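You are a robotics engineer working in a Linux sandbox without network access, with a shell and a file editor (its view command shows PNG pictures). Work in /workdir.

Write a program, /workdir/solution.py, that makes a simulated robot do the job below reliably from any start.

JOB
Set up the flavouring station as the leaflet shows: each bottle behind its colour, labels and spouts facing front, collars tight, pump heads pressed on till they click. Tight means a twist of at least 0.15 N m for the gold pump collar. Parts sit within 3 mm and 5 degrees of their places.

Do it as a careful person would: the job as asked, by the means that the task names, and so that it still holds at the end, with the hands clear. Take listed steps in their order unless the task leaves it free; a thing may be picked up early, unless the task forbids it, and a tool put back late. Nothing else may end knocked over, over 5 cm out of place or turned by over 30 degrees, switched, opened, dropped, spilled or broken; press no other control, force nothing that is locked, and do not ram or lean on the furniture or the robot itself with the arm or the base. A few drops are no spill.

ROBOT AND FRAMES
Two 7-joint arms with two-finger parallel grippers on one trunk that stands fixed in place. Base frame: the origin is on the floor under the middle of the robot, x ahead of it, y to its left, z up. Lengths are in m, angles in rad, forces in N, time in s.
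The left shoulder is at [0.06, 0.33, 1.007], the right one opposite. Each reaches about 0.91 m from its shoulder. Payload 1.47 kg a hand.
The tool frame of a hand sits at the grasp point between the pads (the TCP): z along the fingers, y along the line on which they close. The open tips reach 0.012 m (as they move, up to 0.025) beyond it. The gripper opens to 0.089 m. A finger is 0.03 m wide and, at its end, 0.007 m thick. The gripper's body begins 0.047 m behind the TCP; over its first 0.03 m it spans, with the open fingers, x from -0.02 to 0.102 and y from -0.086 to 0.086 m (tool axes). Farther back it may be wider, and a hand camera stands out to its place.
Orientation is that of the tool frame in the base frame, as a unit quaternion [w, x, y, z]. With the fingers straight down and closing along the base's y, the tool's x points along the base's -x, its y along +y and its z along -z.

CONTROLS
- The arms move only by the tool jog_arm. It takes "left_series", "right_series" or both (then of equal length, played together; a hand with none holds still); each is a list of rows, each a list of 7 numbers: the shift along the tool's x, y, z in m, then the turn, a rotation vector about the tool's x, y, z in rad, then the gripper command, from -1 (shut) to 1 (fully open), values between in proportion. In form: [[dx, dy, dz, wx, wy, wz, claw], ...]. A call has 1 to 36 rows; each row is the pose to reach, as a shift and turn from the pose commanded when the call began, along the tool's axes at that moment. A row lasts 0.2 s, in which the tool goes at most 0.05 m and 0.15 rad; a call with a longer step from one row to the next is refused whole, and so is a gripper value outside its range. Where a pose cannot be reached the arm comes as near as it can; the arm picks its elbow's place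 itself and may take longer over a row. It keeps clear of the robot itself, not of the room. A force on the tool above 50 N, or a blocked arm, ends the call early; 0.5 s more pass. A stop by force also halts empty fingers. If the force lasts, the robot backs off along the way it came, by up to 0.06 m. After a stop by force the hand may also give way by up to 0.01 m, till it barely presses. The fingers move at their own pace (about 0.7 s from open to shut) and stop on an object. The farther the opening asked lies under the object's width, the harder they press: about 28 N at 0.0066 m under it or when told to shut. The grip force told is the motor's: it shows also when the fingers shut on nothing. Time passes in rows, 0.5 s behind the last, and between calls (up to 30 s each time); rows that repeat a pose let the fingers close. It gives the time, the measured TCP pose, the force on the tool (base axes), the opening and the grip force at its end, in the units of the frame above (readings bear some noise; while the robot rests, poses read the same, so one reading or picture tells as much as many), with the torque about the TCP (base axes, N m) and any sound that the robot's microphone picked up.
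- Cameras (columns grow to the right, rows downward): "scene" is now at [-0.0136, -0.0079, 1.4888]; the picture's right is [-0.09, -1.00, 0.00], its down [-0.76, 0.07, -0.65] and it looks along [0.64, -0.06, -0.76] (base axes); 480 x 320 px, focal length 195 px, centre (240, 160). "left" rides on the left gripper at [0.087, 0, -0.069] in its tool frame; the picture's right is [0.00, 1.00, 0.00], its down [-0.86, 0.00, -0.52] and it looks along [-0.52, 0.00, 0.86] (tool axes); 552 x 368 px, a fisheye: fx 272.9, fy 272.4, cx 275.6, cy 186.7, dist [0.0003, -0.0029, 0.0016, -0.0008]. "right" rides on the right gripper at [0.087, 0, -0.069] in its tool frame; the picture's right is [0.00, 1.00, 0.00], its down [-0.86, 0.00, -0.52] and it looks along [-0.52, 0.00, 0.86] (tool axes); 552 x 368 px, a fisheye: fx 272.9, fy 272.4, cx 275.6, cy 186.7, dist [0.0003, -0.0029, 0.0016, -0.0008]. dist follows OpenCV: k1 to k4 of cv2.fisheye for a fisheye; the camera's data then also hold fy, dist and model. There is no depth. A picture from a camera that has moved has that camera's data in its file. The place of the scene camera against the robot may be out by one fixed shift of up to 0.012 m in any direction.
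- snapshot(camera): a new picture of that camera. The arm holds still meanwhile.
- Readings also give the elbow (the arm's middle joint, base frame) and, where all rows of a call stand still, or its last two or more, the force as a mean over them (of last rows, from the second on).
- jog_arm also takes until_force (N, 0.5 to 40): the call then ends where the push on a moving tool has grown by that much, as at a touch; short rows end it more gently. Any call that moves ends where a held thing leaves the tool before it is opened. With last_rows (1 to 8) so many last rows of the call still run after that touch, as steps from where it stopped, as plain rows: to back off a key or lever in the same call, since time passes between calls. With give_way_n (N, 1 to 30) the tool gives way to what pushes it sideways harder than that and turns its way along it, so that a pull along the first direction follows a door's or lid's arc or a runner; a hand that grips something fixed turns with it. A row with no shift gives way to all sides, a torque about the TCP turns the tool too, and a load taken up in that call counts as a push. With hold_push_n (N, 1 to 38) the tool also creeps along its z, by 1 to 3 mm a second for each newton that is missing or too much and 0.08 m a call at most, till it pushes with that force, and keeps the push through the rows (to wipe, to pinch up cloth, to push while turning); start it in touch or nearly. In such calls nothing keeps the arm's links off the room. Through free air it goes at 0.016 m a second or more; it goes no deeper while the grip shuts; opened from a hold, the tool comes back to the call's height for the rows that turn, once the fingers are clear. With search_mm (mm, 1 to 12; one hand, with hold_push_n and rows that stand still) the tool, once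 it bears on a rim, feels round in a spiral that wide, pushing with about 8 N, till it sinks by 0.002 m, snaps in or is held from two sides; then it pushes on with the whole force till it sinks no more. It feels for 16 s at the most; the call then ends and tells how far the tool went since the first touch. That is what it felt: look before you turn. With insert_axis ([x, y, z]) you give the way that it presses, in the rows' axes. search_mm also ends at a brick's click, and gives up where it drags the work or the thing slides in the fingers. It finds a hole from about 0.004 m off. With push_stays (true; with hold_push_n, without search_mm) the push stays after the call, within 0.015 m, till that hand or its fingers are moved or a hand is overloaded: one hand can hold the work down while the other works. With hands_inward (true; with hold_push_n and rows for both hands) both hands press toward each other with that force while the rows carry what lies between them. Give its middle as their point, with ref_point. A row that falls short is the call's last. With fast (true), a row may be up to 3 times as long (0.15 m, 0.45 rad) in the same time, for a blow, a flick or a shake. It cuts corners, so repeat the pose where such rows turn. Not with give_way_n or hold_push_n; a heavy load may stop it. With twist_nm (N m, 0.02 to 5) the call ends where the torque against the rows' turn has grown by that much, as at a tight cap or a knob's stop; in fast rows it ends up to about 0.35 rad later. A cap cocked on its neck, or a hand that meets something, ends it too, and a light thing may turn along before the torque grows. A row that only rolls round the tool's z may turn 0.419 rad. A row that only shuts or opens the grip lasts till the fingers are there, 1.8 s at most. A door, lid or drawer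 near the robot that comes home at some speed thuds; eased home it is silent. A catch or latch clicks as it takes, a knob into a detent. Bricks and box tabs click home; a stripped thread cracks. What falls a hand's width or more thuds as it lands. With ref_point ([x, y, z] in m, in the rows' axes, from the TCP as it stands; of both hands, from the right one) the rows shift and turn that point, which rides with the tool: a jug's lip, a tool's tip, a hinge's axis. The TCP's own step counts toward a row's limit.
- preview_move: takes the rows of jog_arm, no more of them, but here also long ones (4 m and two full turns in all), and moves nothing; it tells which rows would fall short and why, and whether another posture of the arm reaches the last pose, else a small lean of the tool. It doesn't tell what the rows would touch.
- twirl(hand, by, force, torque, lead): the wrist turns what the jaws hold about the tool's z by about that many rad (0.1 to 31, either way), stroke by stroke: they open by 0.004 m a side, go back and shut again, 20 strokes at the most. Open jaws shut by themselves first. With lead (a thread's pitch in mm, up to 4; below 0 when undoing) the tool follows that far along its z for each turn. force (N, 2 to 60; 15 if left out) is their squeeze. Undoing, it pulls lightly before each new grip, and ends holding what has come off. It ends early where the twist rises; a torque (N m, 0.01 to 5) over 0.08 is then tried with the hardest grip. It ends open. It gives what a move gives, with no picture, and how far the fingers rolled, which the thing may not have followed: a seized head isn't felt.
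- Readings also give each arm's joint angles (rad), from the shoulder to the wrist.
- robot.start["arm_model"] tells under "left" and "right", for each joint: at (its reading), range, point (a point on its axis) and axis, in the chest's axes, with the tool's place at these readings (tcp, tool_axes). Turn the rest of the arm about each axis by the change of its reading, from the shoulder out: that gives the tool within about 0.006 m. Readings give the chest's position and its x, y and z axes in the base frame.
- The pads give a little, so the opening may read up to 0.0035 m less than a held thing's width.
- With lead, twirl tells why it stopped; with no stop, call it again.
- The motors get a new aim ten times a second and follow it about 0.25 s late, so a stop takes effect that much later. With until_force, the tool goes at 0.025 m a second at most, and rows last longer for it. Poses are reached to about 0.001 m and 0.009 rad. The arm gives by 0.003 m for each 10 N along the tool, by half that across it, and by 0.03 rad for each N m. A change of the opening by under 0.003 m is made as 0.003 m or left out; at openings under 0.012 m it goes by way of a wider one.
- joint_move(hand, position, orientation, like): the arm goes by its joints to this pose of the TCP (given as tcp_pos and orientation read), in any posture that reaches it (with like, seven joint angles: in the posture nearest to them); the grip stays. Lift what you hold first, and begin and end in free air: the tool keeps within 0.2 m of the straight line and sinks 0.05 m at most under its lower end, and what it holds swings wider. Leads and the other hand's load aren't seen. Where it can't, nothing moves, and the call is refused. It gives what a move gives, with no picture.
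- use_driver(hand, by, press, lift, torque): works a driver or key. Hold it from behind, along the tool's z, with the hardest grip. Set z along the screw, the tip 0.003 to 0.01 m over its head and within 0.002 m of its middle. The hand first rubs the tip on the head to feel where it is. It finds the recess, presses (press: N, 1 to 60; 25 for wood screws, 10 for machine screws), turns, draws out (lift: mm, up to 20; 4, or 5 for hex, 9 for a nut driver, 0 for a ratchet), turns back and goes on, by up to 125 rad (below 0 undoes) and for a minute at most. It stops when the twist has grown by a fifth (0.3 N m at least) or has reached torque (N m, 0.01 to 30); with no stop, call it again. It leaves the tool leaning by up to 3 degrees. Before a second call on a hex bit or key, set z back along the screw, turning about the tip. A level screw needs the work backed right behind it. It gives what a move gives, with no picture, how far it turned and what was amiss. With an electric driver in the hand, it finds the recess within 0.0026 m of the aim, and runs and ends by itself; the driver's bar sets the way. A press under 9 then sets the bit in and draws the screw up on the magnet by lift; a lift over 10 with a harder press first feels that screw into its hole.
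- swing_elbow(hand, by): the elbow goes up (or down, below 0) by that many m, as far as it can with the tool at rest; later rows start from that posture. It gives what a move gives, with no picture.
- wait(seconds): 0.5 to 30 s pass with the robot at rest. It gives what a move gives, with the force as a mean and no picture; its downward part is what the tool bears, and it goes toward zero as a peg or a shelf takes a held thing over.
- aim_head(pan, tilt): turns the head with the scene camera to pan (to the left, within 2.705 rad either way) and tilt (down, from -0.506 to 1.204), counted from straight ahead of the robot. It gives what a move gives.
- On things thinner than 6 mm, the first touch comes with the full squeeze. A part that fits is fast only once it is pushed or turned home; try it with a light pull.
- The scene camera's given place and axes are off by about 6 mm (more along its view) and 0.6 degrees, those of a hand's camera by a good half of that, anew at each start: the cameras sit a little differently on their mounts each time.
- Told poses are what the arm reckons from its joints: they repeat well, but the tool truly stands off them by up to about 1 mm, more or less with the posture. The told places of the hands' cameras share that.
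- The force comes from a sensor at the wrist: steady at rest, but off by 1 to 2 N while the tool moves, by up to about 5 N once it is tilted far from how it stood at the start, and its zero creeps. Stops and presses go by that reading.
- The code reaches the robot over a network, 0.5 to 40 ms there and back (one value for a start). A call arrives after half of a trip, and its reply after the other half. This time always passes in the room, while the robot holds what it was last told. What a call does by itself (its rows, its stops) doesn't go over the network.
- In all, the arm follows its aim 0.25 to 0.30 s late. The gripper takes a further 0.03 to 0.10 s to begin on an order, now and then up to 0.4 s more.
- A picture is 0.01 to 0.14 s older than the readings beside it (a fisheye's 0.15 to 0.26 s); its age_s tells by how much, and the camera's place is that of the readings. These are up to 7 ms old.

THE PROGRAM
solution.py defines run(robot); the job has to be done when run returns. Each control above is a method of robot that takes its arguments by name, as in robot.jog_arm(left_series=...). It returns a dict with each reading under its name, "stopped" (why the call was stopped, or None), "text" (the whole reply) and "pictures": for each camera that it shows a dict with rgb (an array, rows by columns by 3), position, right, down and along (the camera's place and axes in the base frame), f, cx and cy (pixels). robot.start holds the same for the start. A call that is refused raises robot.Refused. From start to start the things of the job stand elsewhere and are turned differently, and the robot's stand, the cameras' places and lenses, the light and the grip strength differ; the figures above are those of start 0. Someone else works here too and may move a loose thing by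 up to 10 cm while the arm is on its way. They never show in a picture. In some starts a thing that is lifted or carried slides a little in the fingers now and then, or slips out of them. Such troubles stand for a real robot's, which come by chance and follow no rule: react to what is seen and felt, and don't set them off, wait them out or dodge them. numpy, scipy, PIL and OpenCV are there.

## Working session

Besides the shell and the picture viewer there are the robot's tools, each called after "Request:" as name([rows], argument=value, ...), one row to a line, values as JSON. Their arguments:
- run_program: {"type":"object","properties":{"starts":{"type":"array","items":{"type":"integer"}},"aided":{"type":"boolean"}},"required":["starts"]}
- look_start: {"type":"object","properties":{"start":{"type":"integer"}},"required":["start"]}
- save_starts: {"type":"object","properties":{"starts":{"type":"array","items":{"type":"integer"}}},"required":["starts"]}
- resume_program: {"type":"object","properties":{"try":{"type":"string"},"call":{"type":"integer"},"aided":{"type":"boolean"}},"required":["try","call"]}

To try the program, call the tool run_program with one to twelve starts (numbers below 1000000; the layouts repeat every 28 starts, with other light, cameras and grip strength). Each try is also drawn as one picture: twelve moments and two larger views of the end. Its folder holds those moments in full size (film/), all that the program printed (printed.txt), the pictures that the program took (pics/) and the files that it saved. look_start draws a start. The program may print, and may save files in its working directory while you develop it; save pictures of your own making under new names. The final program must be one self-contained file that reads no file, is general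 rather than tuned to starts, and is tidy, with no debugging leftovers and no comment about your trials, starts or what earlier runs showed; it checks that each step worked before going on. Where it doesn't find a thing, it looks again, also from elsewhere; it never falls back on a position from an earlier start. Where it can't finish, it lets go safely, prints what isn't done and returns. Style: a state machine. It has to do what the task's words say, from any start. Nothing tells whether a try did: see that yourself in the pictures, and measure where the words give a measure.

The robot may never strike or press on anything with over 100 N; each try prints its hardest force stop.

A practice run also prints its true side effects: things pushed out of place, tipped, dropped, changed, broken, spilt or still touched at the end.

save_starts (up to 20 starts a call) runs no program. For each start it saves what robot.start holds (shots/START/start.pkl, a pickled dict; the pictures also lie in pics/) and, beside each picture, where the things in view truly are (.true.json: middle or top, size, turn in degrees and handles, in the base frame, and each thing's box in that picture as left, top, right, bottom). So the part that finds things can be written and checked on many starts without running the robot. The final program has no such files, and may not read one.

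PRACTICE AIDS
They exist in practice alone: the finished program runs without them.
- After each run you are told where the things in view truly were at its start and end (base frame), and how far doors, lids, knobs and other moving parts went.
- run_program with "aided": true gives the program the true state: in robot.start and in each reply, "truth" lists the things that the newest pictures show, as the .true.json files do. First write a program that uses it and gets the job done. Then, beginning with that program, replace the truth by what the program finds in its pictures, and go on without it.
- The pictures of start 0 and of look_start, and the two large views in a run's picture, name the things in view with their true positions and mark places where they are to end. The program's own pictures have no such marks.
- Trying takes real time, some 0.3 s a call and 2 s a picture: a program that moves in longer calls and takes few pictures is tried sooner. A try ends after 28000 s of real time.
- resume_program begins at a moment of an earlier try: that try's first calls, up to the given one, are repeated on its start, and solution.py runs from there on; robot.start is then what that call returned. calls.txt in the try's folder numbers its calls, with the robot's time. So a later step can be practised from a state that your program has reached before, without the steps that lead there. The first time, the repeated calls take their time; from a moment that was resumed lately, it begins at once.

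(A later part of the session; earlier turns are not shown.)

```bash
cd /workdir && ls && wc -l src/*.py && cat src/p1_geometry.py src/p2_shapes.py
```

```text
build.sh
dev.py
exp1.py
exp2.py
hooks.py
lg.sh
lib0.py
lib1.py
log.txt
m2.py
mk.sh
mock.py
pics
runs
shots
sol.py
solution.py
src
start0
t1.py
t10.py
t11.py
t12.py
t2.py
t3.py
t4.py
t5.py
t6.py
t7.py
t8.py
t9.py
tools.py
v
  125 src/p1_geometry.py
   90 src/p2_shapes.py
  244 src/p3_vision.py
  247 src/p4_arm.py
  123 src/p5_plan.py
  492 src/p6_job.py
 1321 total
"""Sets up the flavouring station: pan, grate, bottles, pumps, collars and heads, in the leaflet's order."""
from copy import copy
from dataclasses import dataclass
from functools import lru_cache

import cv2
import numpy as np
from scipy.spatial import ConvexHull
from scipy.spatial.transform import Rotation

MM = 0.001
DEG = np.pi / 180
UP = np.array([0.0, 0.0, 1.0])


# ---------------------------------------------------------------- poses (4 x 4 matrices)

def pose(position=(0, 0, 0), axes=None):
    result = np.eye(4)
    result[:3, 3] = position
    if axes is not None:
        result[:3, :3] = axes
    return result


def turn(x=0.0, y=0.0, z=0.0):
    return cv2.Rodrigues(np.array([x, y, z], float))[0]


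def screw(six):
    """The pose made of a shift and a rotation vector."""
    return pose(six[:3], turn(*six[3:]))


def unscrew(frame):
    return np.r_[frame[:3, 3], Rotation.from_matrix(frame[:3, :3]).as_rotvec()]


def inverse(frame):
    return pose(-frame[:3, :3].T @ frame[:3, 3], frame[:3, :3].T)


def carry(frame, points):
    return np.asarray(points) @ frame[:3, :3].T + frame[:3, 3]


def shifted(frame, by):
    return pose(frame[:3, 3] + by, frame[:3, :3])


def distance(a, b):
    return np.linalg.norm(a[:3, 3] - b[:3, 3])


def heading(frame):
    return np.arctan2(frame[1, 0] - frame[0, 1], frame[0, 0] + frame[1, 1])


def lean(frame):
    return np.arccos(np.clip(frame[2, 2], -1, 1))


def unit(vectors):
    return vectors / (np.linalg.norm(vectors, axis=-1, keepdims=True) + 1e-12)


# ---------------------------------------------------------------- shapes (given in mm)

class Solid:
    """A convex piece of a thing. Its look names the colour that tells it from its surroundings."""

    def __init__(self, corners, look=None):
        corners = np.array(corners, float) * MM
        hull = ConvexHull(corners)
        self.look = look
        self.planes = np.unique(hull.equations.round(7), axis=0)
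        self.centre = (corners.min(0) + corners.max(0)) / 2
        self.radius = np.linalg.norm(corners - self.centre, axis=1).max()
        rows = []
        for face, others in enumerate(hull.neighbors):
            for corner, other in enumerate(others):
                normals = hull.equations[[face, other], :3]
                if face < other and normals[0] @ normals[1] < 0.9999:
                    a, b = corners[np.delete(hull.simplices[face], corner)]
                    count = max(1, round(np.linalg.norm(b - a) / (2.5 * MM)))
                    rows += [(a + (b - a) * (k + 0.5) / count, unit(b - a), *normals) for k in range(count)]
        self.marks = np.array(rows).transpose(1, 0, 2)
        self.points = self.marks[0]

    def entry(self, eye, rays):
        """How far each ray runs before it enters the solid."""
        depth = np.full(len(rays), np.inf)
        offset = self.centre - eye
        near = offset @ offset - (rays @ offset) ** 2 < self.radius ** 2
        slope = rays[near] @ self.planes[:, :3].T
        reach = -(self.planes[:, :3] @ eye + self.planes[:, 3]) / np.where(slope == 0, 1e-12, slope)
        enter = np.where(slope < 0, reach, -np.inf).max(1)
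        leave = np.where(slope >= 0, reach, np.inf).min(1)
        depth[near] = np.where((enter < leave) & (enter > 0), enter, np.inf)
        return depth

    def gap(self, points):
        """A lower bound of the distance of the nearest point."""
        return (points @ self.planes[:, :3].T + self.planes[:, 3]).max(1).min()


def box(xs, ys, zs, look=None):
    return Solid([(x, y, z) for x in xs for y in ys for z in zs], look)


def lathe(rings, look=None, sides=32):
    """A round solid from (diameter, height) pairs."""
    angles = np.arange(sides) * 2 * np.pi / sides
    return Solid([(d / 2 * np.cos(a), d / 2 * np.sin(a), z) for d, z in rings for a in angles], look)


def rod(diameter, low, high, look=None):
    return lathe([(diameter, low), (diameter, high)], look)


def slab(length, width, radius, zs, look=None):
    """A block with rounded upright edges."""
    angles = np.linspace(0, np.pi / 2, 4)
    return Solid([(sx * (length / 2 - radius + radius * np.cos(a)), sy * (width / 2 - radius + radius * np.sin(a)), z)
                  for a in angles for sx in (-1, 1) for sy in (-1, 1) for z in zs], look)


# Every thing has its origin under its middle, z up and, once it is in its place, x pointing away from the robot.
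POCKETS = {"orange": 99, "green": 33, "red": -33, "blue": -99}

STAND = [box((-72, 72), (-138, 138), (0, 19), "wood"), box((2.3, 71.7), (-138, 138), (19, 46), "wood")]
STAND += [box((2.1, 10.9), (y - 17, y + 17), (31, 46.2), colour) for colour, y in POCKETS.items()]


def grate_shape(slots):
    return [box((-22.2, 22.2), (-121.5, 121.5), (4, 10.5), "shiny"), rod(13, 10.5, 25, "shiny")] + [
        box((-19.3, 19.3), (8 * k + 1.8, 8 * k + 6.2), (9, 10.55), slots) for k in range(-15, 15)]


def bottle_shape(colour):
    return [slab(48.2, 48.2, 7.7, (45, 88.8), colour), box((-24.3, 0), (-15.2, 15.2), (53.3, 79.9), "white"),
            slab(47, 47, 7.7, (0, 45)), slab(48.2, 48.2, 7.7, (88.8, 99)), rod(27, 99, 124)]


def collar_shape(look):
    return [lathe([(35.5, 0), (35.5, 19), (31, 21)], look), rod(16.2, 20, 21.1)]


PAN_SHAPE = [box((-25.9, 25.9), (-124.9, 124.9), (0, 16), "black")]
PUMP_SHAPE = [rod(26.7, 113.2, 115.8, "white"), rod(15.7, 115.8, 130, "black"), rod(12.8, 130, 140.6, "black"),
              rod(6.6, 140.6, 150, "black"), rod(17, 72, 113), box((-2.5, 2.5), (-2.5, 2.5), (0, 72))]
HEAD_SHAPE = [rod(23.4, 0, 20, "black"), rod(25.5, 20, 22, "black"), box((-56, -46), (-3.3, 3.3), (6, 18)),
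              Solid([(x, 3.3 * np.cos(a), z + 3.3 * np.sin(a)) for x, z in ((-48, 15.4), (0, 17.4))
                     for a in np.arange(12) * np.pi / 6], "black")]


@dataclass(eq=False)
class Kind:
    """What is known of a kind of part. Lengths are in mm, angles in degrees."""
    name: str
    solids: list
    width: float              # between the pads
    opening: float            # of the fingers as they come and go
    pinch: tuple              # where the pads' lowest corner goes
    yaws: tuple               # of the hand against the part; none for a round part
    seat: tuple               # x and z of its place on the stand
    mouth: float              # how far above its place it can first catch on something
    home: float               # and how far above it, it is past all that
    approach: tuple           # how far before its place the hand stops to look
    standoff: tuple           # how far back and up from the grasp, and at what tilt, the hand looks at it
    zone: tuple               # where, from the stand, it is looked for first
    rests: float = 4          # height of its foot over the table as it waits
    afar: list = None         # its shape for the first search
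    held: list = None         # its shape as the hand that holds it sees it
    corner: tuple = None      # of a flat part that goes into a recess


FRONTAL = tuple(range(-45, 46, 5))
PAN = Kind("drip pan", PAN_SHAPE, 3, 18, (-24.5, 0, 8), (-90, 90), (-32.3, 12), 7, 3.5, (75,), (60, 130, 20), (-110, -300),
           held=PAN_SHAPE, corner=(25.9, 124.9, 0))
GRATE = Kind("grate", grate_shape("black"), 14, 34, (0, 0, 14), FRONTAL, (-32.3, 16), 8, 4, (62,), (50, 75, 20), (-200, -270),
             rests=11, afar=[box((-22, 22), (-121, 121), (4, 10.5), "ribbed")], held=grate_shape(None),
             corner=(22.2, 121.5, 4))
BOTTLES = {colour: Kind(f"{colour} bottle", bottle_shape(colour), 27, 47, (0, 0, 108), FRONTAL, (38, 12), 34, 15, (60,),
                        (120, 35, 35), (-60, 300)) for colour in POCKETS}
PUMP = Kind("pump", PUMP_SHAPE, 16, 40, (0, 0, 118.5), (), (38, 24), 112, 10, (60,), (45, 50, 25), (-30, -300))
COLLAR = Kind("collar", collar_shape("gold"), 35, 48, (0, 0, 8.5), (), (38, 131), 43, 5, (100, 40), (45, 50, 20), (-140, 300))
HEAD = Kind("head", HEAD_SHAPE, 24, 38, (0, 0, 4), tuple(range(-15, 16, 5)), (38, 171), 3, 2.7, (100, 40), (60, 50, 20),
            (-170, 300))

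THREAD_PITCH = 3 * MM
THREAD_LENGTH = 9 * MM
HEAD_TRAVEL = 8 * MM


def finger_tip(opening):
    """How far the finger tips stand out beyond the TCP."""
    return np.sqrt(0.055 ** 2 - (opening / 2 - 0.0089) ** 2) - 0.03004


@lru_cache(None)
def finger_shape(opening):
    """The fingers and their links in the tool frame."""
    inner, tip = opening / 2 / MM, finger_tip(opening) / MM
    solids = []
    for side in (-1, 1):
        def piece(half, outline, look=None):
            return Solid([(x, side * (inner + y), tip + z) for x in (-half, half) for y, z in outline], look)
        solids += [piece(13.8, [(-0.2, -3.2), (1.8, -3.2), (1.8, -38.8), (-0.2, -38.8)], "black"),
                   piece(14.5, [(1.8, -2.1), (7.9, -2.1), (9.4, -40.8), (1.8, -40.8)], "black"),
                   piece(19, [(3, -41), (16, -40), (19, -48), (33, -57), (35, -66), (3, -66)])]
    return solids


HAND_BODY = [box((-20, 102), (-45, 45), (-80, -47)), box((-38, 38), (-55, 55), (-170, -75))]
```

```bash
cd /workdir && cat src/p3_vision.py
```

```text
# ---------------------------------------------------------------- seeing

def ribs(grey):
    """High where fine stripes cover an area, low at single edges."""
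    ripple = cv2.GaussianBlur(np.abs(grey - cv2.GaussianBlur(grey, (0, 0), 2)), (0, 0), 1.5)
    return cv2.medianBlur((150 * np.tanh(ripple / 10)).astype(np.uint8), 25).astype(np.float32)


LOOKS = {
    "black": lambda r, g, b: -(r + g + b) / 3,
    "white": lambda r, g, b: (r + g + b) / 3,
    "wood": lambda r, g, b: r - b,
    "gold": lambda r, g, b: np.minimum(r, 1.4 * g) - b,
    "orange": lambda r, g, b: 3 * np.minimum(r - g, g - b),
    "green": lambda r, g, b: g - np.maximum(r, b) + (g - r) / 2,
    "red": lambda r, g, b: r - g - np.abs(g - b),
    "blue": lambda r, g, b: b - np.maximum(r, g) + (b - r) / 2,
    "ribbed": lambda r, g, b: ribs(g),
    "shiny": lambda r, g, b: 0 * r,
    None: lambda r, g, b: 0 * r,
}
LOOK = {look: index for index, look in enumerate(LOOKS)}


def camera_pose(picture):
    axes = np.array([picture[key] for key in ("right", "down", "along")]).T
    return pose(picture["position"], Rotation.from_matrix(axes).as_matrix())


class View:
    """One picture of a hand camera, with a map for each look that is high where that look is."""

    def __init__(self, picture, told_mount, mount, opening):
        self.tool = camera_pose(picture) @ inverse(told_mount)
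        self.camera = self.tool @ mount
        self.opening = opening
        self.focal = np.array([picture["f"], picture["fy"]])
        self.centre = np.array([picture["cx"], picture["cy"]]) - 0.5
        self.bend = np.r_[picture["dist"][::-1], 1]
        self.rgb = picture["rgb"]
        self.size = np.array(self.rgb.shape[1::-1])
        rgb = cv2.GaussianBlur(self.rgb.astype(np.float32), (0, 0), 0.6)
        few = rgb[::4, ::4].reshape(-1, 3)
        grey = few[(few.min(1) > 0.7 * few.max(1)) & (few.min(1) > 50) & (few.max(1) < 250)]
        if len(grey) > 100:
            rgb /= np.median(grey / grey.mean(1, keepdims=True), axis=0)
        self.maps = np.array([look(*cv2.split(rgb)) for look in LOOKS.values()])
        self.free = self.free_area(finger_shape(opening), inverse(mount))

    def free_area(self, solids, frame):
        """The pixels inside the lens's circle that the hand does not cover."""
        covered = np.ones(self.rgb.shape[:2], np.uint8)
        cv2.circle(covered, tuple(map(int, self.centre)), int(0.98 * self.focal[0]), 0, -1)
        covered[:2] = covered[int(0.89 * self.size[1]):] = covered[:, :2] = covered[:, -2:] = 1
        for solid in solids:
            cv2.fillConvexPoly(covered, cv2.convexHull(self.pixels(carry(frame, solid.points)).round().astype(np.int32)), 1)
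        return cv2.dilate(covered, np.ones((5, 5))) == 0

    def with_fingers(self):
        other = copy(self)
        other.free = self.free_area([], None)
        return other

    def pixels(self, points):
        """Where points of the camera's frame lie in the picture."""
        across = np.hypot(points[..., 0], points[..., 1]) + 1e-9
        angle = np.arctan2(across, points[..., 2])
        return self.centre + self.focal * points[..., :2] * (angle * np.polyval(self.bend, angle ** 2) / across)[..., None]

    def rays(self, pixels):
        flat = (pixels - self.centre) / self.focal
        bent = np.linalg.norm(flat, axis=-1, keepdims=True) + 1e-9
        angle = bent / np.polyval(self.bend, bent ** 2)
        return np.concatenate([flat / bent * np.sin(angle), np.cos(angle)], axis=-1)

    def shows(self, pixels):
        nearest = np.clip(pixels + 0.5, 0, self.size - 1).astype(int)
        return self.free[nearest[..., 1], nearest[..., 0]]

    def sample(self, looks, pixels):
        pixels = np.clip(pixels, 0, self.size - 1.001)
        corner = pixels.astype(int)
        (u, v), (a, b) = np.moveaxis(corner, -1, 0), np.moveaxis(pixels - corner, -1, 0)
        return ((1 - b) * ((1 - a) * self.maps[looks, v, u] + a * self.maps[looks, v, u + 1])
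                + b * ((1 - a) * self.maps[looks, v + 1, u] + a * self.maps[looks, v + 1, u + 1]))

    def light(self, pixels):
        return self.sample(LOOK["white"], pixels) + 20


def cast(scene, rays):
    """Depth and look of what each ray meets first. The scene lists (solids, pose in the camera's frame)."""
    depths, looks = np.full(len(rays), np.inf), np.full(len(rays), LOOK[None])
    for solids, frame in scene:
        eye, local = inverse(frame)[:3, 3], rays @ frame[:3, :3]
        for solid in solids:
            depth = solid.entry(eye, local)
            looks[depth < depths] = LOOK[solid.look]
            depths = np.minimum(depth, depths)
    return depths, looks


def thinned(keep, most):
    chosen = np.flatnonzero(keep)
    return chosen[np.linspace(0, len(chosen) - 1, min(len(chosen), most)).astype(int)]


class Outline:
    """Marks along those edges of a thing at which the picture should change from one look to another."""

    def __init__(self, view, solids, frame, others=(), most=400):
        eye = inverse(frame)[:3, 3]
        points, tangents, normals_a, normals_b = np.concatenate([solid.marks for solid in solids], axis=1)
        front_a, front_b = (((eye - points) * normals).sum(1) > 0 for normals in (normals_a, normals_b))
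        keep = (front_a != front_b) | (front_a & ((normals_a * normals_b).sum(1) < 0.8))
        keep = thinned(keep & view.shows(view.pixels(carry(frame, points))), 3 * most)
        points, tangents = points[keep], tangents[keep]
        pixels, normals, length = self.lines(view, frame, points, tangents)
        probes = view.rays(np.vstack([pixels + k * normals for k in (0, -0.4, 0.4, -2, 2)]))
        depths, looks = (values.reshape(5, -1) for values in cast([(solids, frame), *others], probes))
        ranges = np.linalg.norm(carry(frame, points), axis=1)
        keep = (depths[0] > ranges - 0.7 * MM) & (length > 0.3 * view.focal[0] * MM / ranges)
        keep = thinned(keep & (looks[1] != looks[2]) & (looks[1:3] == looks[3:]).all(0), most)
        self.points, self.tangents, self.pixels, self.normals = points[keep], tangents[keep], pixels[keep], normals[keep]
        self.inner, self.outer = looks[1:3, keep]
        self.either_way = np.minimum(self.inner, self.outer) == LOOK["shiny"]
        self.inner[self.either_way] = LOOK["white"]
        crowding = np.exp(6 * ((self.normals @ self.normals.T) ** 2 - 1)).sum(1) ** -0.6
        self.weights = crowding / (crowding.sum() + 1e-9) * min(1, len(keep) / 15)

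    @staticmethod
    def lines(view, frame, points, tangents):
        pixels = view.pixels(carry(frame, points))
        along = view.pixels(carry(frame, points + MM * tangents)) - pixels
        return pixels, unit(along) @ [[0, 1], [-1, 0]], np.linalg.norm(along, axis=1)

    def signal(self, view, pixels):
        """What should fall across each mark, from its inner side to its outer."""
        return view.sample(self.inner, pixels) - view.sample(self.outer, pixels)

    def measure(self, view, reach):
        """Looks for each mark's edge within reach pixels; gives its offset along the normal and its clearness."""
        steps = np.arange(-reach - 1, reach + 1.01, 0.5)
        lines = self.pixels + steps[:, None, None] * self.normals
        aside = self.normals @ [[0, 1], [-1, 0]]
        profile = sum(self.signal(view, lines + k * aside) for k in (-1, 0, 1)) / 3
        fall = profile[:-2] - profile[2:]
        fall = np.where(self.either_way, np.abs(fall), fall)
        peak = (fall[1:-1] >= fall[:-2]) & (fall[1:-1] > fall[2:])
        best = (np.where(peak, fall[1:-1], 0) * np.exp(-0.5 * (steps[2:-2, None] / reach) ** 2)).argmax(0)
        marks = np.arange(len(best))
        before, at, after = (fall[best + k, marks] for k in range(3))
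        offsets = steps[best + 2] + 0.25 * (after - before) / np.maximum(2 * at - before - after, 1e-6)
        clearness = np.clip(at / view.light(self.pixels) / 0.06 - 0.2, 0, 1) * peak[best, marks]
        return np.where(clearness > 0, offsets, 0), clearness

    def agreement(self, view, frame, shifts, width):
        """How well the picture bears the outline out (at most 1) for each shift of the frame."""
        _, normals, _ = self.lines(view, frame, self.points, self.tangents)
        pixels = view.pixels(carry(frame, self.points) + shifts[:, None])
        fall = self.signal(view, pixels - width * normals) - self.signal(view, pixels + width * normals)
        fall = np.where(self.either_way, np.abs(fall), fall)
        shown = view.shows(pixels) * self.weights
        return (np.tanh(fall / view.light(pixels) / 0.2) * shown).sum(1) / np.maximum(shown.sum(1), 0.8)


def refine(sights, spread, reaches=(5, 3, 2, 2)):
    """Fits parameters so that modelled edges fall on the pictures' edges.

    Each sight is (view, solids, place, others): place(x) is the thing's pose in the camera's frame and others
    the scene round it. Spread is how far each parameter is expected to lie from zero.
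    Gives the parameters and, for each sight, the share of marks that found their edge."""
    spread = np.array(spread, float)
    x = np.zeros(len(spread))
    for reach in reaches:
        outlines = [Outline(view, solids, place(x * spread), others) for view, solids, place, others in sights]
        found = [outline.measure(sight[0], reach) for outline, sight in zip(outlines, sights)]
        clear = np.concatenate([clearness for _, clearness in found])
        trust = np.concatenate([np.full(len(c), min(1, 40 / max(len(c), 1)) / 0.3 ** 2) for _, c in found])

        def misses(x):
            return np.concatenate([((view.pixels(carry(place(x * spread), o.points)) - o.pixels) * o.normals).sum(1) - f[0]
                                   for (view, _, place, _), o, f in zip(sights, outlines, found)])
        start, miss = x, misses(x)
        slopes = np.array([(misses(x + 0.01 * step) - miss) / 0.01 for step in np.eye(len(x))]).T
        for scale in (reach, reach / 2, reach / 3, reach / 4, reach / 4):
            weights = trust * clear / (1 + ((miss + slopes @ (x - start)) / scale) ** 2) ** 2
            normal = slopes.T @ (weights[:, None] * slopes) + np.eye(len(x))
            x = np.linalg.solve(normal, slopes.T @ (weights * (slopes @ start - miss)))
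    hits = np.split(clear * (np.abs(misses(x)) < 1), np.cumsum([len(o.points) for o in outlines])[:-1])
    return x * spread, [h @ o.weights for h, o in zip(hits, outlines)]


def sweep(view, solids, frame, radius, step, turns=(0,), others=()):
    """Tries a thing at level shifts and turns round a pose; gives the agreement and the pose of the best."""
    to_camera = inverse(view.camera)
    outline = Outline(view, solids, to_camera @ frame, [(s, to_camera @ f) for s, f in others], most=90)
    if len(outline.points) < 10:
        return 0.0, frame
    grid = np.arange(-radius, radius + step / 2, step)
    shifts = np.array([(x, y, 0) for x in grid for y in grid])
    width = max(1.2, 0.7 * step * view.focal[0] / np.linalg.norm(frame[:3, 3] - view.camera[:3, 3]))
    frames = [pose(frame[:3, 3], turn(z=angle) @ frame[:3, :3]) for angle in turns]
    scores = np.array([outline.agreement(view, to_camera @ f, shifts @ to_camera[:3, :3].T, width) for f in frames])
    which, where = np.unravel_index(scores.argmax(), scores.shape)
    return scores[which, where], shifted(frames[which], shifts[where])


def fit(view, solids, frame, spread, others=(), reaches=(4, 3, 2, 2), middle=(0, 0, 0)):
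    """Settles a thing on the picture's edges; gives the share of its edges found, and its pose.
    Spread is how far it may shift along and turn about its own axes (mm, degrees), at its middle."""
    def moved(x):
        return frame @ pose(middle) @ screw(x) @ pose(np.negative(middle))
    to_camera = inverse(view.camera)
    sights = [(view, solids, lambda x: to_camera @ moved(x), [(s, to_camera @ f) for s, f in others])]
    x, shares = refine(sights, np.multiply(spread, [MM] * 3 + [DEG] * 3), reaches)
    return shares[0], moved(x)


def search(view, solids, centre, radius, yaws, most):
    """The likeliest poses of an upright thing whose foot is level with the centre and within the radius of it."""
    points = np.vstack([solid.points for solid in solids if solid.look])
    arm = np.linalg.norm(points[:, :2], axis=1).max()
    step, cell = (6 * MM, 48 * MM) if arm > 0.1 else (3 * MM, 30 * MM)
    turns = np.arange(-15 * DEG, 15.1 * DEG, min(1.3 * step / arm, 10 * DEG)) if yaws else [0]
    grid = np.arange(-radius, radius + cell, 2 * cell)
    spots = [centre + (x, y, 0) for x in grid for y in grid if np.hypot(x, y) < radius + cell]
    found = sorted((sweep(view, solids, pose(spot, turn(z=yaw * DEG)), cell, step, turns)
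                    for spot in spots for yaw in yaws or [0]), key=lambda item: -item[0])
    poses = []
    for score, frame in found:
        if score > 0.4 and all(distance(frame, other) > 15 * MM for other in poses):
            poses.append(frame)
    return poses[:most]


def fit_fingers(views, mount):
    """The shift of a camera on its mount at which the pictures show the open fingers."""
    fingers, across = finger_shape(views[0].opening), np.arange(-9, 9.1, 1.5)
    shifts = MM * np.array([(x, y, z) for x in across for y in across for z in 2 * across])
    scores = sum(Outline(view, fingers, inverse(mount)).agreement(view, inverse(mount), shifts, 2.5) for view in views)
    return pose(-shifts[scores.argmax()])
```

```bash
cd /workdir && cat src/p4_arm.py src/p5_plan.py
```

```text
# ---------------------------------------------------------------- moving

FULL_OPENING = 0.0888
SHUT = 0.0
MOST_ROWS = 36
AWKWARD = np.array([0, 0, 2, 0, 2, 0, 0.5])    # how much each joint's turn from zero spoils a posture


class Trouble(Exception):
    """Something did not go as planned."""


def tool_axes(yaw, tilt):
    """Fingers leaning from straight down toward the yaw, with the camera above them."""
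    return turn(z=yaw) @ turn(y=-tilt) @ np.diag([1.0, -1.0, -1.0])


def ahead(tool):
    """The level direction in which a tool leans."""
    return np.cross(UP, tool[:3, 1])


def tilt_of(tool):
    return np.arccos(-tool[2, 2])


def between(start, goal, shares):
    swing = Rotation.from_matrix(goal[:3, :3] @ start[:3, :3].T).as_rotvec()
    return [pose(start[:3, 3] + share * (goal[:3, 3] - start[:3, 3]), turn(*share * swing) @ start[:3, :3])
            for share in shares]


def about(point, angle):
    """The turn about the upright through a point."""
    return pose(point) @ pose(axes=turn(z=angle)) @ pose(-np.asarray(point))


class Chain:
    """An arm's joints and links."""

    def __init__(self, model, chest):
        self.at, self.axes = np.array(model["at"]), unit(np.array(model["axis"]))
        self.points = np.add(model["point"], chest)
        self.end = pose(np.add(model["tcp"], chest), Rotation.from_matrix(np.transpose(model["tool_axes"])).as_matrix())

    def forward(self, joints):
        """The tool's pose, and how it moves with each joint."""
        frame, points, axes = np.eye(4), [], []
        for point, axis, angle in zip(self.points, self.axes, joints - self.at):
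            points.append(carry(frame, point))
            axes.append(frame[:3, :3] @ axis)
            swing = turn(*axis * angle)
            frame = frame @ pose(point - swing @ point, swing)
        tool = frame @ self.end
        return tool, np.hstack([np.cross(axes, tool[:3, 3] - points), axes]).T

    def solve(self, goal, joints, wanted, weights):
        """From the joints given, the posture for a tool pose that is nearest to the wanted one."""
        for round_ in range(40):
            tool, slopes = self.forward(joints)
            miss = np.r_[goal[:3, 3] - tool[:3, 3], unscrew(goal @ inverse(tool))[3:]]
            scale = np.array([300, 300, 300, 100, 100, 100])
            rows = np.vstack([scale[:, None] * slopes, np.diag(weights), np.eye(7)])
            step = np.linalg.lstsq(rows, np.r_[scale * miss, weights * (wanted - joints), np.zeros(7)], rcond=None)[0]
            joints = joints + step / max(np.abs(step).max() / 0.3, 1)
            if np.abs(step).max() < 0.002:
                break
        return joints

    def bearing(self, tool):
        return np.arctan2(*(tool[:3, 3] - self.points[0])[1::-1])

    def squared(self, tool):
        """The pose turned about the upright till the tool leans straight away from the shoulder."""
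        return pose(tool[:3, 3], tool_axes(self.bearing(tool), tilt_of(tool)))

    def posture(self, goal):
        """The joint angles for a tool pose that keep the elbow up and the wrist straight."""
        joints = np.array([self.bearing(goal), 0.4, 0, 1.9, 0, 0.3, 0])
        for stop in between(self.squared(goal), goal, (0, 0.25, 0.6, 1)):
            joints = self.solve(stop, joints, np.zeros(7), AWKWARD)
        return joints

    def agility(self, joints):
        """Near zero in those postures in which the joints have to race to move the tool."""
        slopes = self.forward(joints)[1]
        return np.linalg.svd(np.vstack([4 * slopes[:3], slopes[3:]]), compute_uv=False)[-1]

    def hops(self, start, goal, splits=4):
        """Postures on the way to another, so close together that the tool keeps to the straight line.
        None if there are no such."""
        shares = (0.5, 0.25, 0.75)
        wanted = between(self.forward(start)[0], self.forward(goal)[0], shares)
        strays = [unscrew(inverse(frame) @ self.forward(start + share * (goal - start))[0])
                  for frame, share in zip(wanted, shares)]
        if np.linalg.norm(np.multiply(strays, [1, 1, 1, 0.1, 0.1, 0.05]), axis=1).max() < 9 * MM:
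            return [goal]
        if splits == 0:
            return None
        middle = (start + goal) / 2
        middle = self.solve(wanted[0], middle, middle, np.ones(7))
        first = self.hops(start, middle, splits - 1)
        second = first and self.hops(middle, goal, splits - 1)
        return second and first + second

    def way(self, start, goal):
        """Postures that take the tool straight to a pose. If need be, it leans straight away from the shoulder meanwhile."""
        for stops in ([], [self.squared(self.forward(start)[0]), self.squared(goal)]):
            postures = [start] + [self.posture(stop) for stop in stops + [goal]]
            legs = [self.hops(a, b) for a, b in zip(postures, postures[1:])]
            if all(legs):
                return sum(legs, [])
        raise Trouble("the arm finds no straight way")


class Arm:
    def __init__(self, robot, name):
        self.robot, self.name = robot, name
        self.side = 1 if name == "left" else -1
        self.chain = Chain(robot.start["arm_model"][name], robot.start["chest position"])
        self.shoulder = self.chain.points[0]
        self.home = pose([0.42, self.side * 0.38, 1.08], tool_axes(0, 25 * DEG))
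        self.read(robot.start)
        self.aim, self.asked = self.tool, FULL_OPENING
        self.mounts_told = []
        self.mount_error = np.eye(4)
        self.handicap = 0        # grows with each setback in a step, so that the other arm gets its turn
        self.note_mount(robot.start["pictures"][name])

    def read(self, reply):
        w, x, y, z = reply[f"{self.name}_orientation"]
        self.tool = pose(reply[f"{self.name}_tcp_pos"], Rotation.from_quat([x, y, z, w]).as_matrix())
        self.opening = reply[f"{self.name}_opening"]
        self.force = np.array(reply[f"{self.name}_wrist_force"])
        self.torque = np.array(reply[f"{self.name}_ft_torque"])
        self.joints = np.array(reply[f"{self.name}_joint angles"])
        self.heard = str(reply.get("heard") or "")

    def note_mount(self, picture):
        self.mounts_told.append(unscrew(inverse(self.tool) @ camera_pose(picture)))
        self.mount_told = screw(np.median(self.mounts_told, axis=0))

    @property
    def mount(self):
        return self.mount_told @ self.mount_error

    def snapshot(self):
        picture = self.robot.snapshot(camera=self.name)["pictures"][self.name]
        self.note_mount(picture)
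        return picture

    def view(self, picture=None):
        return View(picture or self.snapshot(), self.mount_told, self.mount, round(self.opening, 4))

    def facing(self, target, away, aside=0.0):
        """The tool pose from which the camera looks at a point; the farther the point, the more the tool leans."""
        tilt = np.interp(np.linalg.norm((target - self.shoulder)[:2]), (0.42, 0.6, 0.8), (20, 33, 46)) * DEG
        axes = tool_axes(self.chain.bearing(pose(target)) + aside, tilt)
        return pose(target - axes @ carry(self.mount, [0, 0, away]), axes)

    def slack(self, tool):
        """How much reach is left at a pose."""
        wrist = tool[:3, 3] - 0.2468 * tool[:3, 2] - self.shoulder
        along = wrist @ tool[:3, 2]
        across = np.sqrt(max(wrist @ wrist - along ** 2, 0))
        return min(0.649 - np.hypot(along, across - 0.076), np.linalg.norm(wrist) - 0.26)

    def play(self, frames, openings=None, **options):
        """Runs rows of tool poses and openings; gives the reason if they were cut short."""
        openings = openings or [self.asked] * len(frames)
        for first in range(0, len(frames), MOST_ROWS):
            chunk = list(zip(frames, openings))[first:first + MOST_ROWS]
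            rows = [[*map(float, unscrew(inverse(self.aim) @ frame)), min(2 * opening / FULL_OPENING - 1, 1)]
                    for frame, opening in chunk]
            reply = self.robot.jog_arm(**{f"{self.name}_series": rows}, **options)
            self.read(reply)
            self.aim, self.asked = chunk[-1]
            astray = np.linalg.norm(self.aim[:3, 3] - self.tool[:3, 3]) > 15 * MM
            if reply["stopped"] or astray or "hold_push_n" in options:
                self.aim = self.tool
            if reply["stopped"]:
                return reply["stopped"]
        return None

    def path(self, goals, pace):
        frames, start = [], self.aim
        for goal in goals:
            move = unscrew(inverse(start) @ goal)
            count = int(1.3 * max(np.linalg.norm(move[:3]) / pace, np.linalg.norm(move[3:]) / 0.14)) + 1
            even = np.arange(1, count + 1) / count
            frames += between(start, goal, even - 0.3 * np.sin(2 * np.pi * even) / (2 * np.pi)) + [goal]
            start = goal
        return frames

    def miss(self, goal):
        """How far, and by what angle, the tool is from a pose."""
        return np.linalg.norm(unscrew(inverse(goal) @ self.tool).reshape(2, 3), axis=1)

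    def go(self, *goals, opening=None, pace=0.03, within=3 * MM):
        """Moves a short way through free air by way of the goals, and corrects its aim by the readings."""
        frames = self.path(goals, pace) + [goals[-1]]
        for _ in range(3):
            stop = self.play(frames, [self.asked if opening is None else opening] * len(frames))
            if stop:
                raise Trouble(f"the {self.name} hand was stopped: {stop}")
            way, angle = self.miss(goals[-1])
            self.aim = between(self.aim, self.tool, [0.5 if way < 2.5 * MM else 1])[0]
            if way < within and angle < 6 * within:
                return
            frames = self.path(goals[-1:], pace)
        if way > 3 * MM or angle > 2 * DEG:
            raise Trouble(f"the {self.name} hand does not reach its goal")

    def feel(self, goals, force, step):
        """Moves by way of the goals till it meets something; tells whether it did."""
        frames = []
        for start, goal in zip([self.aim, *goals], goals):
            way, angle = np.linalg.norm(unscrew(inverse(start) @ goal).reshape(2, 3), axis=1)
            count = int(max(way, 0.1 * angle) / step) + 1
            frames += between(start, goal, np.arange(1, count + 1) / count)
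        return self.play(frames, until_force=force) is not None

    def lower(self, by, force, step):
        return self.feel([shifted(self.aim, -by * UP)], force, step)

    def fingers(self, opening):
        self.play([self.aim] * 2, [opening] * 2)

    def hop(self, goal, joints):
        x, y, z, w = map(float, Rotation.from_matrix(goal[:3, :3]).as_quat())
        reply = self.robot.joint_move(hand=self.name, position=goal[:3, 3].tolist(), orientation=[w, x, y, z],
                                      like=joints.tolist())
        self.read(reply)
        self.aim = self.tool if reply["stopped"] else goal
        if reply["stopped"]:
            raise Trouble(f"the {self.name} hand was stopped: {reply['stopped']}")

    def glide(self, *goals):
        """Moves a long way through free air by way of the goals, in postures of its own choice."""
        postures = [self.joints]
        for goal in goals:
            postures += self.chain.way(postures[-1], goal)
        for joints in postures[1:-1]:
            self.hop(self.chain.forward(joints)[0], joints)
        self.hop(goals[-1], postures[-1])


# ---------------------------------------------------------------- planning

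TILTS = np.arange(5, 51, 5) * DEG
BEST_TILT = 18 * DEG
YAWS = np.arange(-75, 76, 5) * DEG


def cloud(scene):
    return np.vstack([carry(frame, solid.points[::2]) for solids, frame in scene for solid in solids])


def grip_pose(kind, yaw, tilt):
    """The tool's pose in the frame of the part that it grips, with the part well inside the pads' edges."""
    axes, inset = tool_axes(yaw, tilt), min(10, 3 / np.sin(tilt))
    pinch = np.add(kind.pinch, inset * np.sin(tilt) * UP) * MM
    return pose(pinch - axes @ [(inset - 15) * MM, 0, finger_tip(kind.width * MM)], axes)


def lookout(arm, kind, tool):
    """The pose from which a hand looks at a part, given its pose at the part."""
    back, up, tilt = kind.standoff
    plain = shifted(tool, (up * UP - back * ahead(tool)) * MM)
    best = plain @ pose(axes=turn(y=tilt * DEG - tilt_of(tool)))
    return best if arm.slack(best) > min(arm.slack(plain), 25 * MM) else plain


def room(tool, opening, obstacles):
    """How near the hand comes to the obstacle points."""
    points = carry(inverse(tool), obstacles)
    return min(solid.gap(points) for solid in finger_shape(opening) + HAND_BODY)


def strain(arm, kind, tool, obstacles):
    """The cost of a tool pose: little reach left, little room round the hand, a wrist turned far aside,
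    or an arm across the robot's chest."""
    slack = min(arm.slack(tool), arm.slack(shifted(tool, 0.08 * UP))) / MM
    if slack < 0:
        return 1e4 - slack
    gap = room(tool, kind.opening * MM, obstacles) / MM
    natural = unit((tool[:3, 3] - arm.shoulder) * (1, 1, 0))
    across = max(-arm.side * tool[1, 3] / MM, 0)
    return max(35 - slack, 0) ** 2 / 20 + max(8 - gap, 0) ** 2 + 10 * (1 - natural @ ahead(tool)) + (across / 50) ** 2


def stiffness(arm, tool):
    """The cost of a tool pose, and of the last of the way down to it, at which the joints move the tool badly
    or the elbow is folded far."""
    postures = [arm.chain.posture(shifted(tool, height * UP)) for height in (0, 0.05)]
    agility, fold = min(map(arm.chain.agility, postures)), max(joints[3] for joints in postures)
    return (max(0.16 - agility, 0) * 40) ** 2 + (max(fold - 2.65, 0) * 25) ** 2


def near(obstacles, frame, kind):
    """Those obstacle points that a hand at a part could meet."""
    point = carry(frame, np.multiply(kind.pinch, MM))
    keep = (np.linalg.norm(obstacles - point, axis=1) < 0.24) & (obstacles[:, 2] > point[2] + 2 * MM)
    return np.vstack([obstacles[keep], point - UP])


def choose_grip(arms, kind, frame, seat, obstacles):
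    """Chooses the arm, the tool's pose at the part, and its pose with the part in its place."""
    ends = [(end, near(obstacles, end, kind)) for end in (frame, seat)]
    yaws = np.multiply(kind.yaws, DEG) if kind.yaws else YAWS
    options = []
    for arm in arms:
        for tilt in TILTS:
            grips = [grip_pose(kind, yaw, tilt) for yaw in yaws]
            costs = np.array([[strain(arm, kind, end @ grip, points) for grip in grips] for end, points in ends])
            take, put = (costs.sum(0).argmin(),) * 2 if kind.yaws else costs.argmin(1)
            cost = costs[0, take] + costs[1, put] + ((tilt - BEST_TILT) / (8 * DEG)) ** 2 + arm.handicap
            if cost < 1e4:
                cost += stiffness(arm, frame @ grips[take]) + stiffness(arm, seat @ grips[put])
            options.append((cost, arm, grips[take], grips[put]))
    cost, *choice = min(options, key=lambda option: option[0])
    if cost > 1e4:
        raise Trouble(f"no arm reaches both the {kind.name} and its place")
    return choice


def choose_stroke(arms, collar, obstacles):
    """Chooses the arm that is to turn a collar, the tool's pose as a stroke begins, and the stroke's angle."""
    points = near(obstacles, collar, COLLAR)
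    options = []
    for tilt in TILTS:
        grips = [grip_pose(COLLAR, yaw, tilt) for yaw in YAWS]
        gaps = [room(collar @ grip, COLLAR.opening * MM, points) for grip in grips]
        for arm in arms:
            margins = np.minimum(gaps, [arm.slack(shifted(collar @ grip, 0.06 * UP)) / 6 for grip in grips])
            for index in np.flatnonzero(margins > 0):
                margins[index] = min(margins[index], (arm.chain.agility(arm.chain.posture(collar @ grips[index])) - 0.14) / 10)
            for low in range(len(YAWS)):
                for high in range(low + 4, min(low + 21, len(YAWS))):
                    worth = 20 * min(margins[low:high + 1].min() / MM, 4) + high - low - 20 * abs(tilt - BEST_TILT) - arm.handicap / 2
                    options.append((worth, arm, grips[high], YAWS[high] - YAWS[low]))
    return max(options, key=lambda option: option[0])[1:]


def route(start, goal, body, obstacles, floor):
    """The lowest of a few ways from one tool pose to another: up, across and down.
    The body is given as points in the tool frame."""
    cell, origin = 5 * MM, np.array([0.0, -1.0])
    heights = np.full((240, 400), floor, np.float32)

    def cells(points):
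        return tuple(np.clip((points[:, :2] - origin) / cell, 0, np.subtract(heights.shape, 1)).astype(int).T)
    np.maximum.at(heights, cells(obstacles), obstacles[:, 2])
    heights = cv2.dilate(heights, cv2.getStructuringElement(cv2.MORPH_ELLIPSE, (7, 7)))
    (x0, y0, z0), (x1, y1, z1) = start[:3, 3], goal[:3, 3]
    options = []
    for lane in (None, min(x0, x1), min(x0, x1) - 0.06):
        corners = [] if lane is None else [pose((lane, y0, z0), start[:3, :3]), pose((lane, y1, z1), goal[:3, :3])]
        stops = [start, *corners, goal]
        height, length = min(z0, z1), 0
        for a, b in zip(stops, stops[1:]):
            length += distance(a, b)
            for frame in between(a, b, np.linspace(0, 1, int(distance(a, b) / 0.015) + 3)):
                points = carry(frame, body)
                height = max(height, frame[2, 3] + (heights[cells(points)] - points[:, 2]).max() + 12 * MM)
        options.append((height + 0.15 * length, [shifted(stop, max(height - stop[2, 3], 0) * UP) for stop in stops]))
    stops = [start] + min(options, key=lambda option: option[0])[1] + [goal]
    return [b for a, b in zip(stops, stops[1:-1]) if distance(a, b) > 2 * MM and distance(b, goal) > 2 * MM] + [goal]
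```

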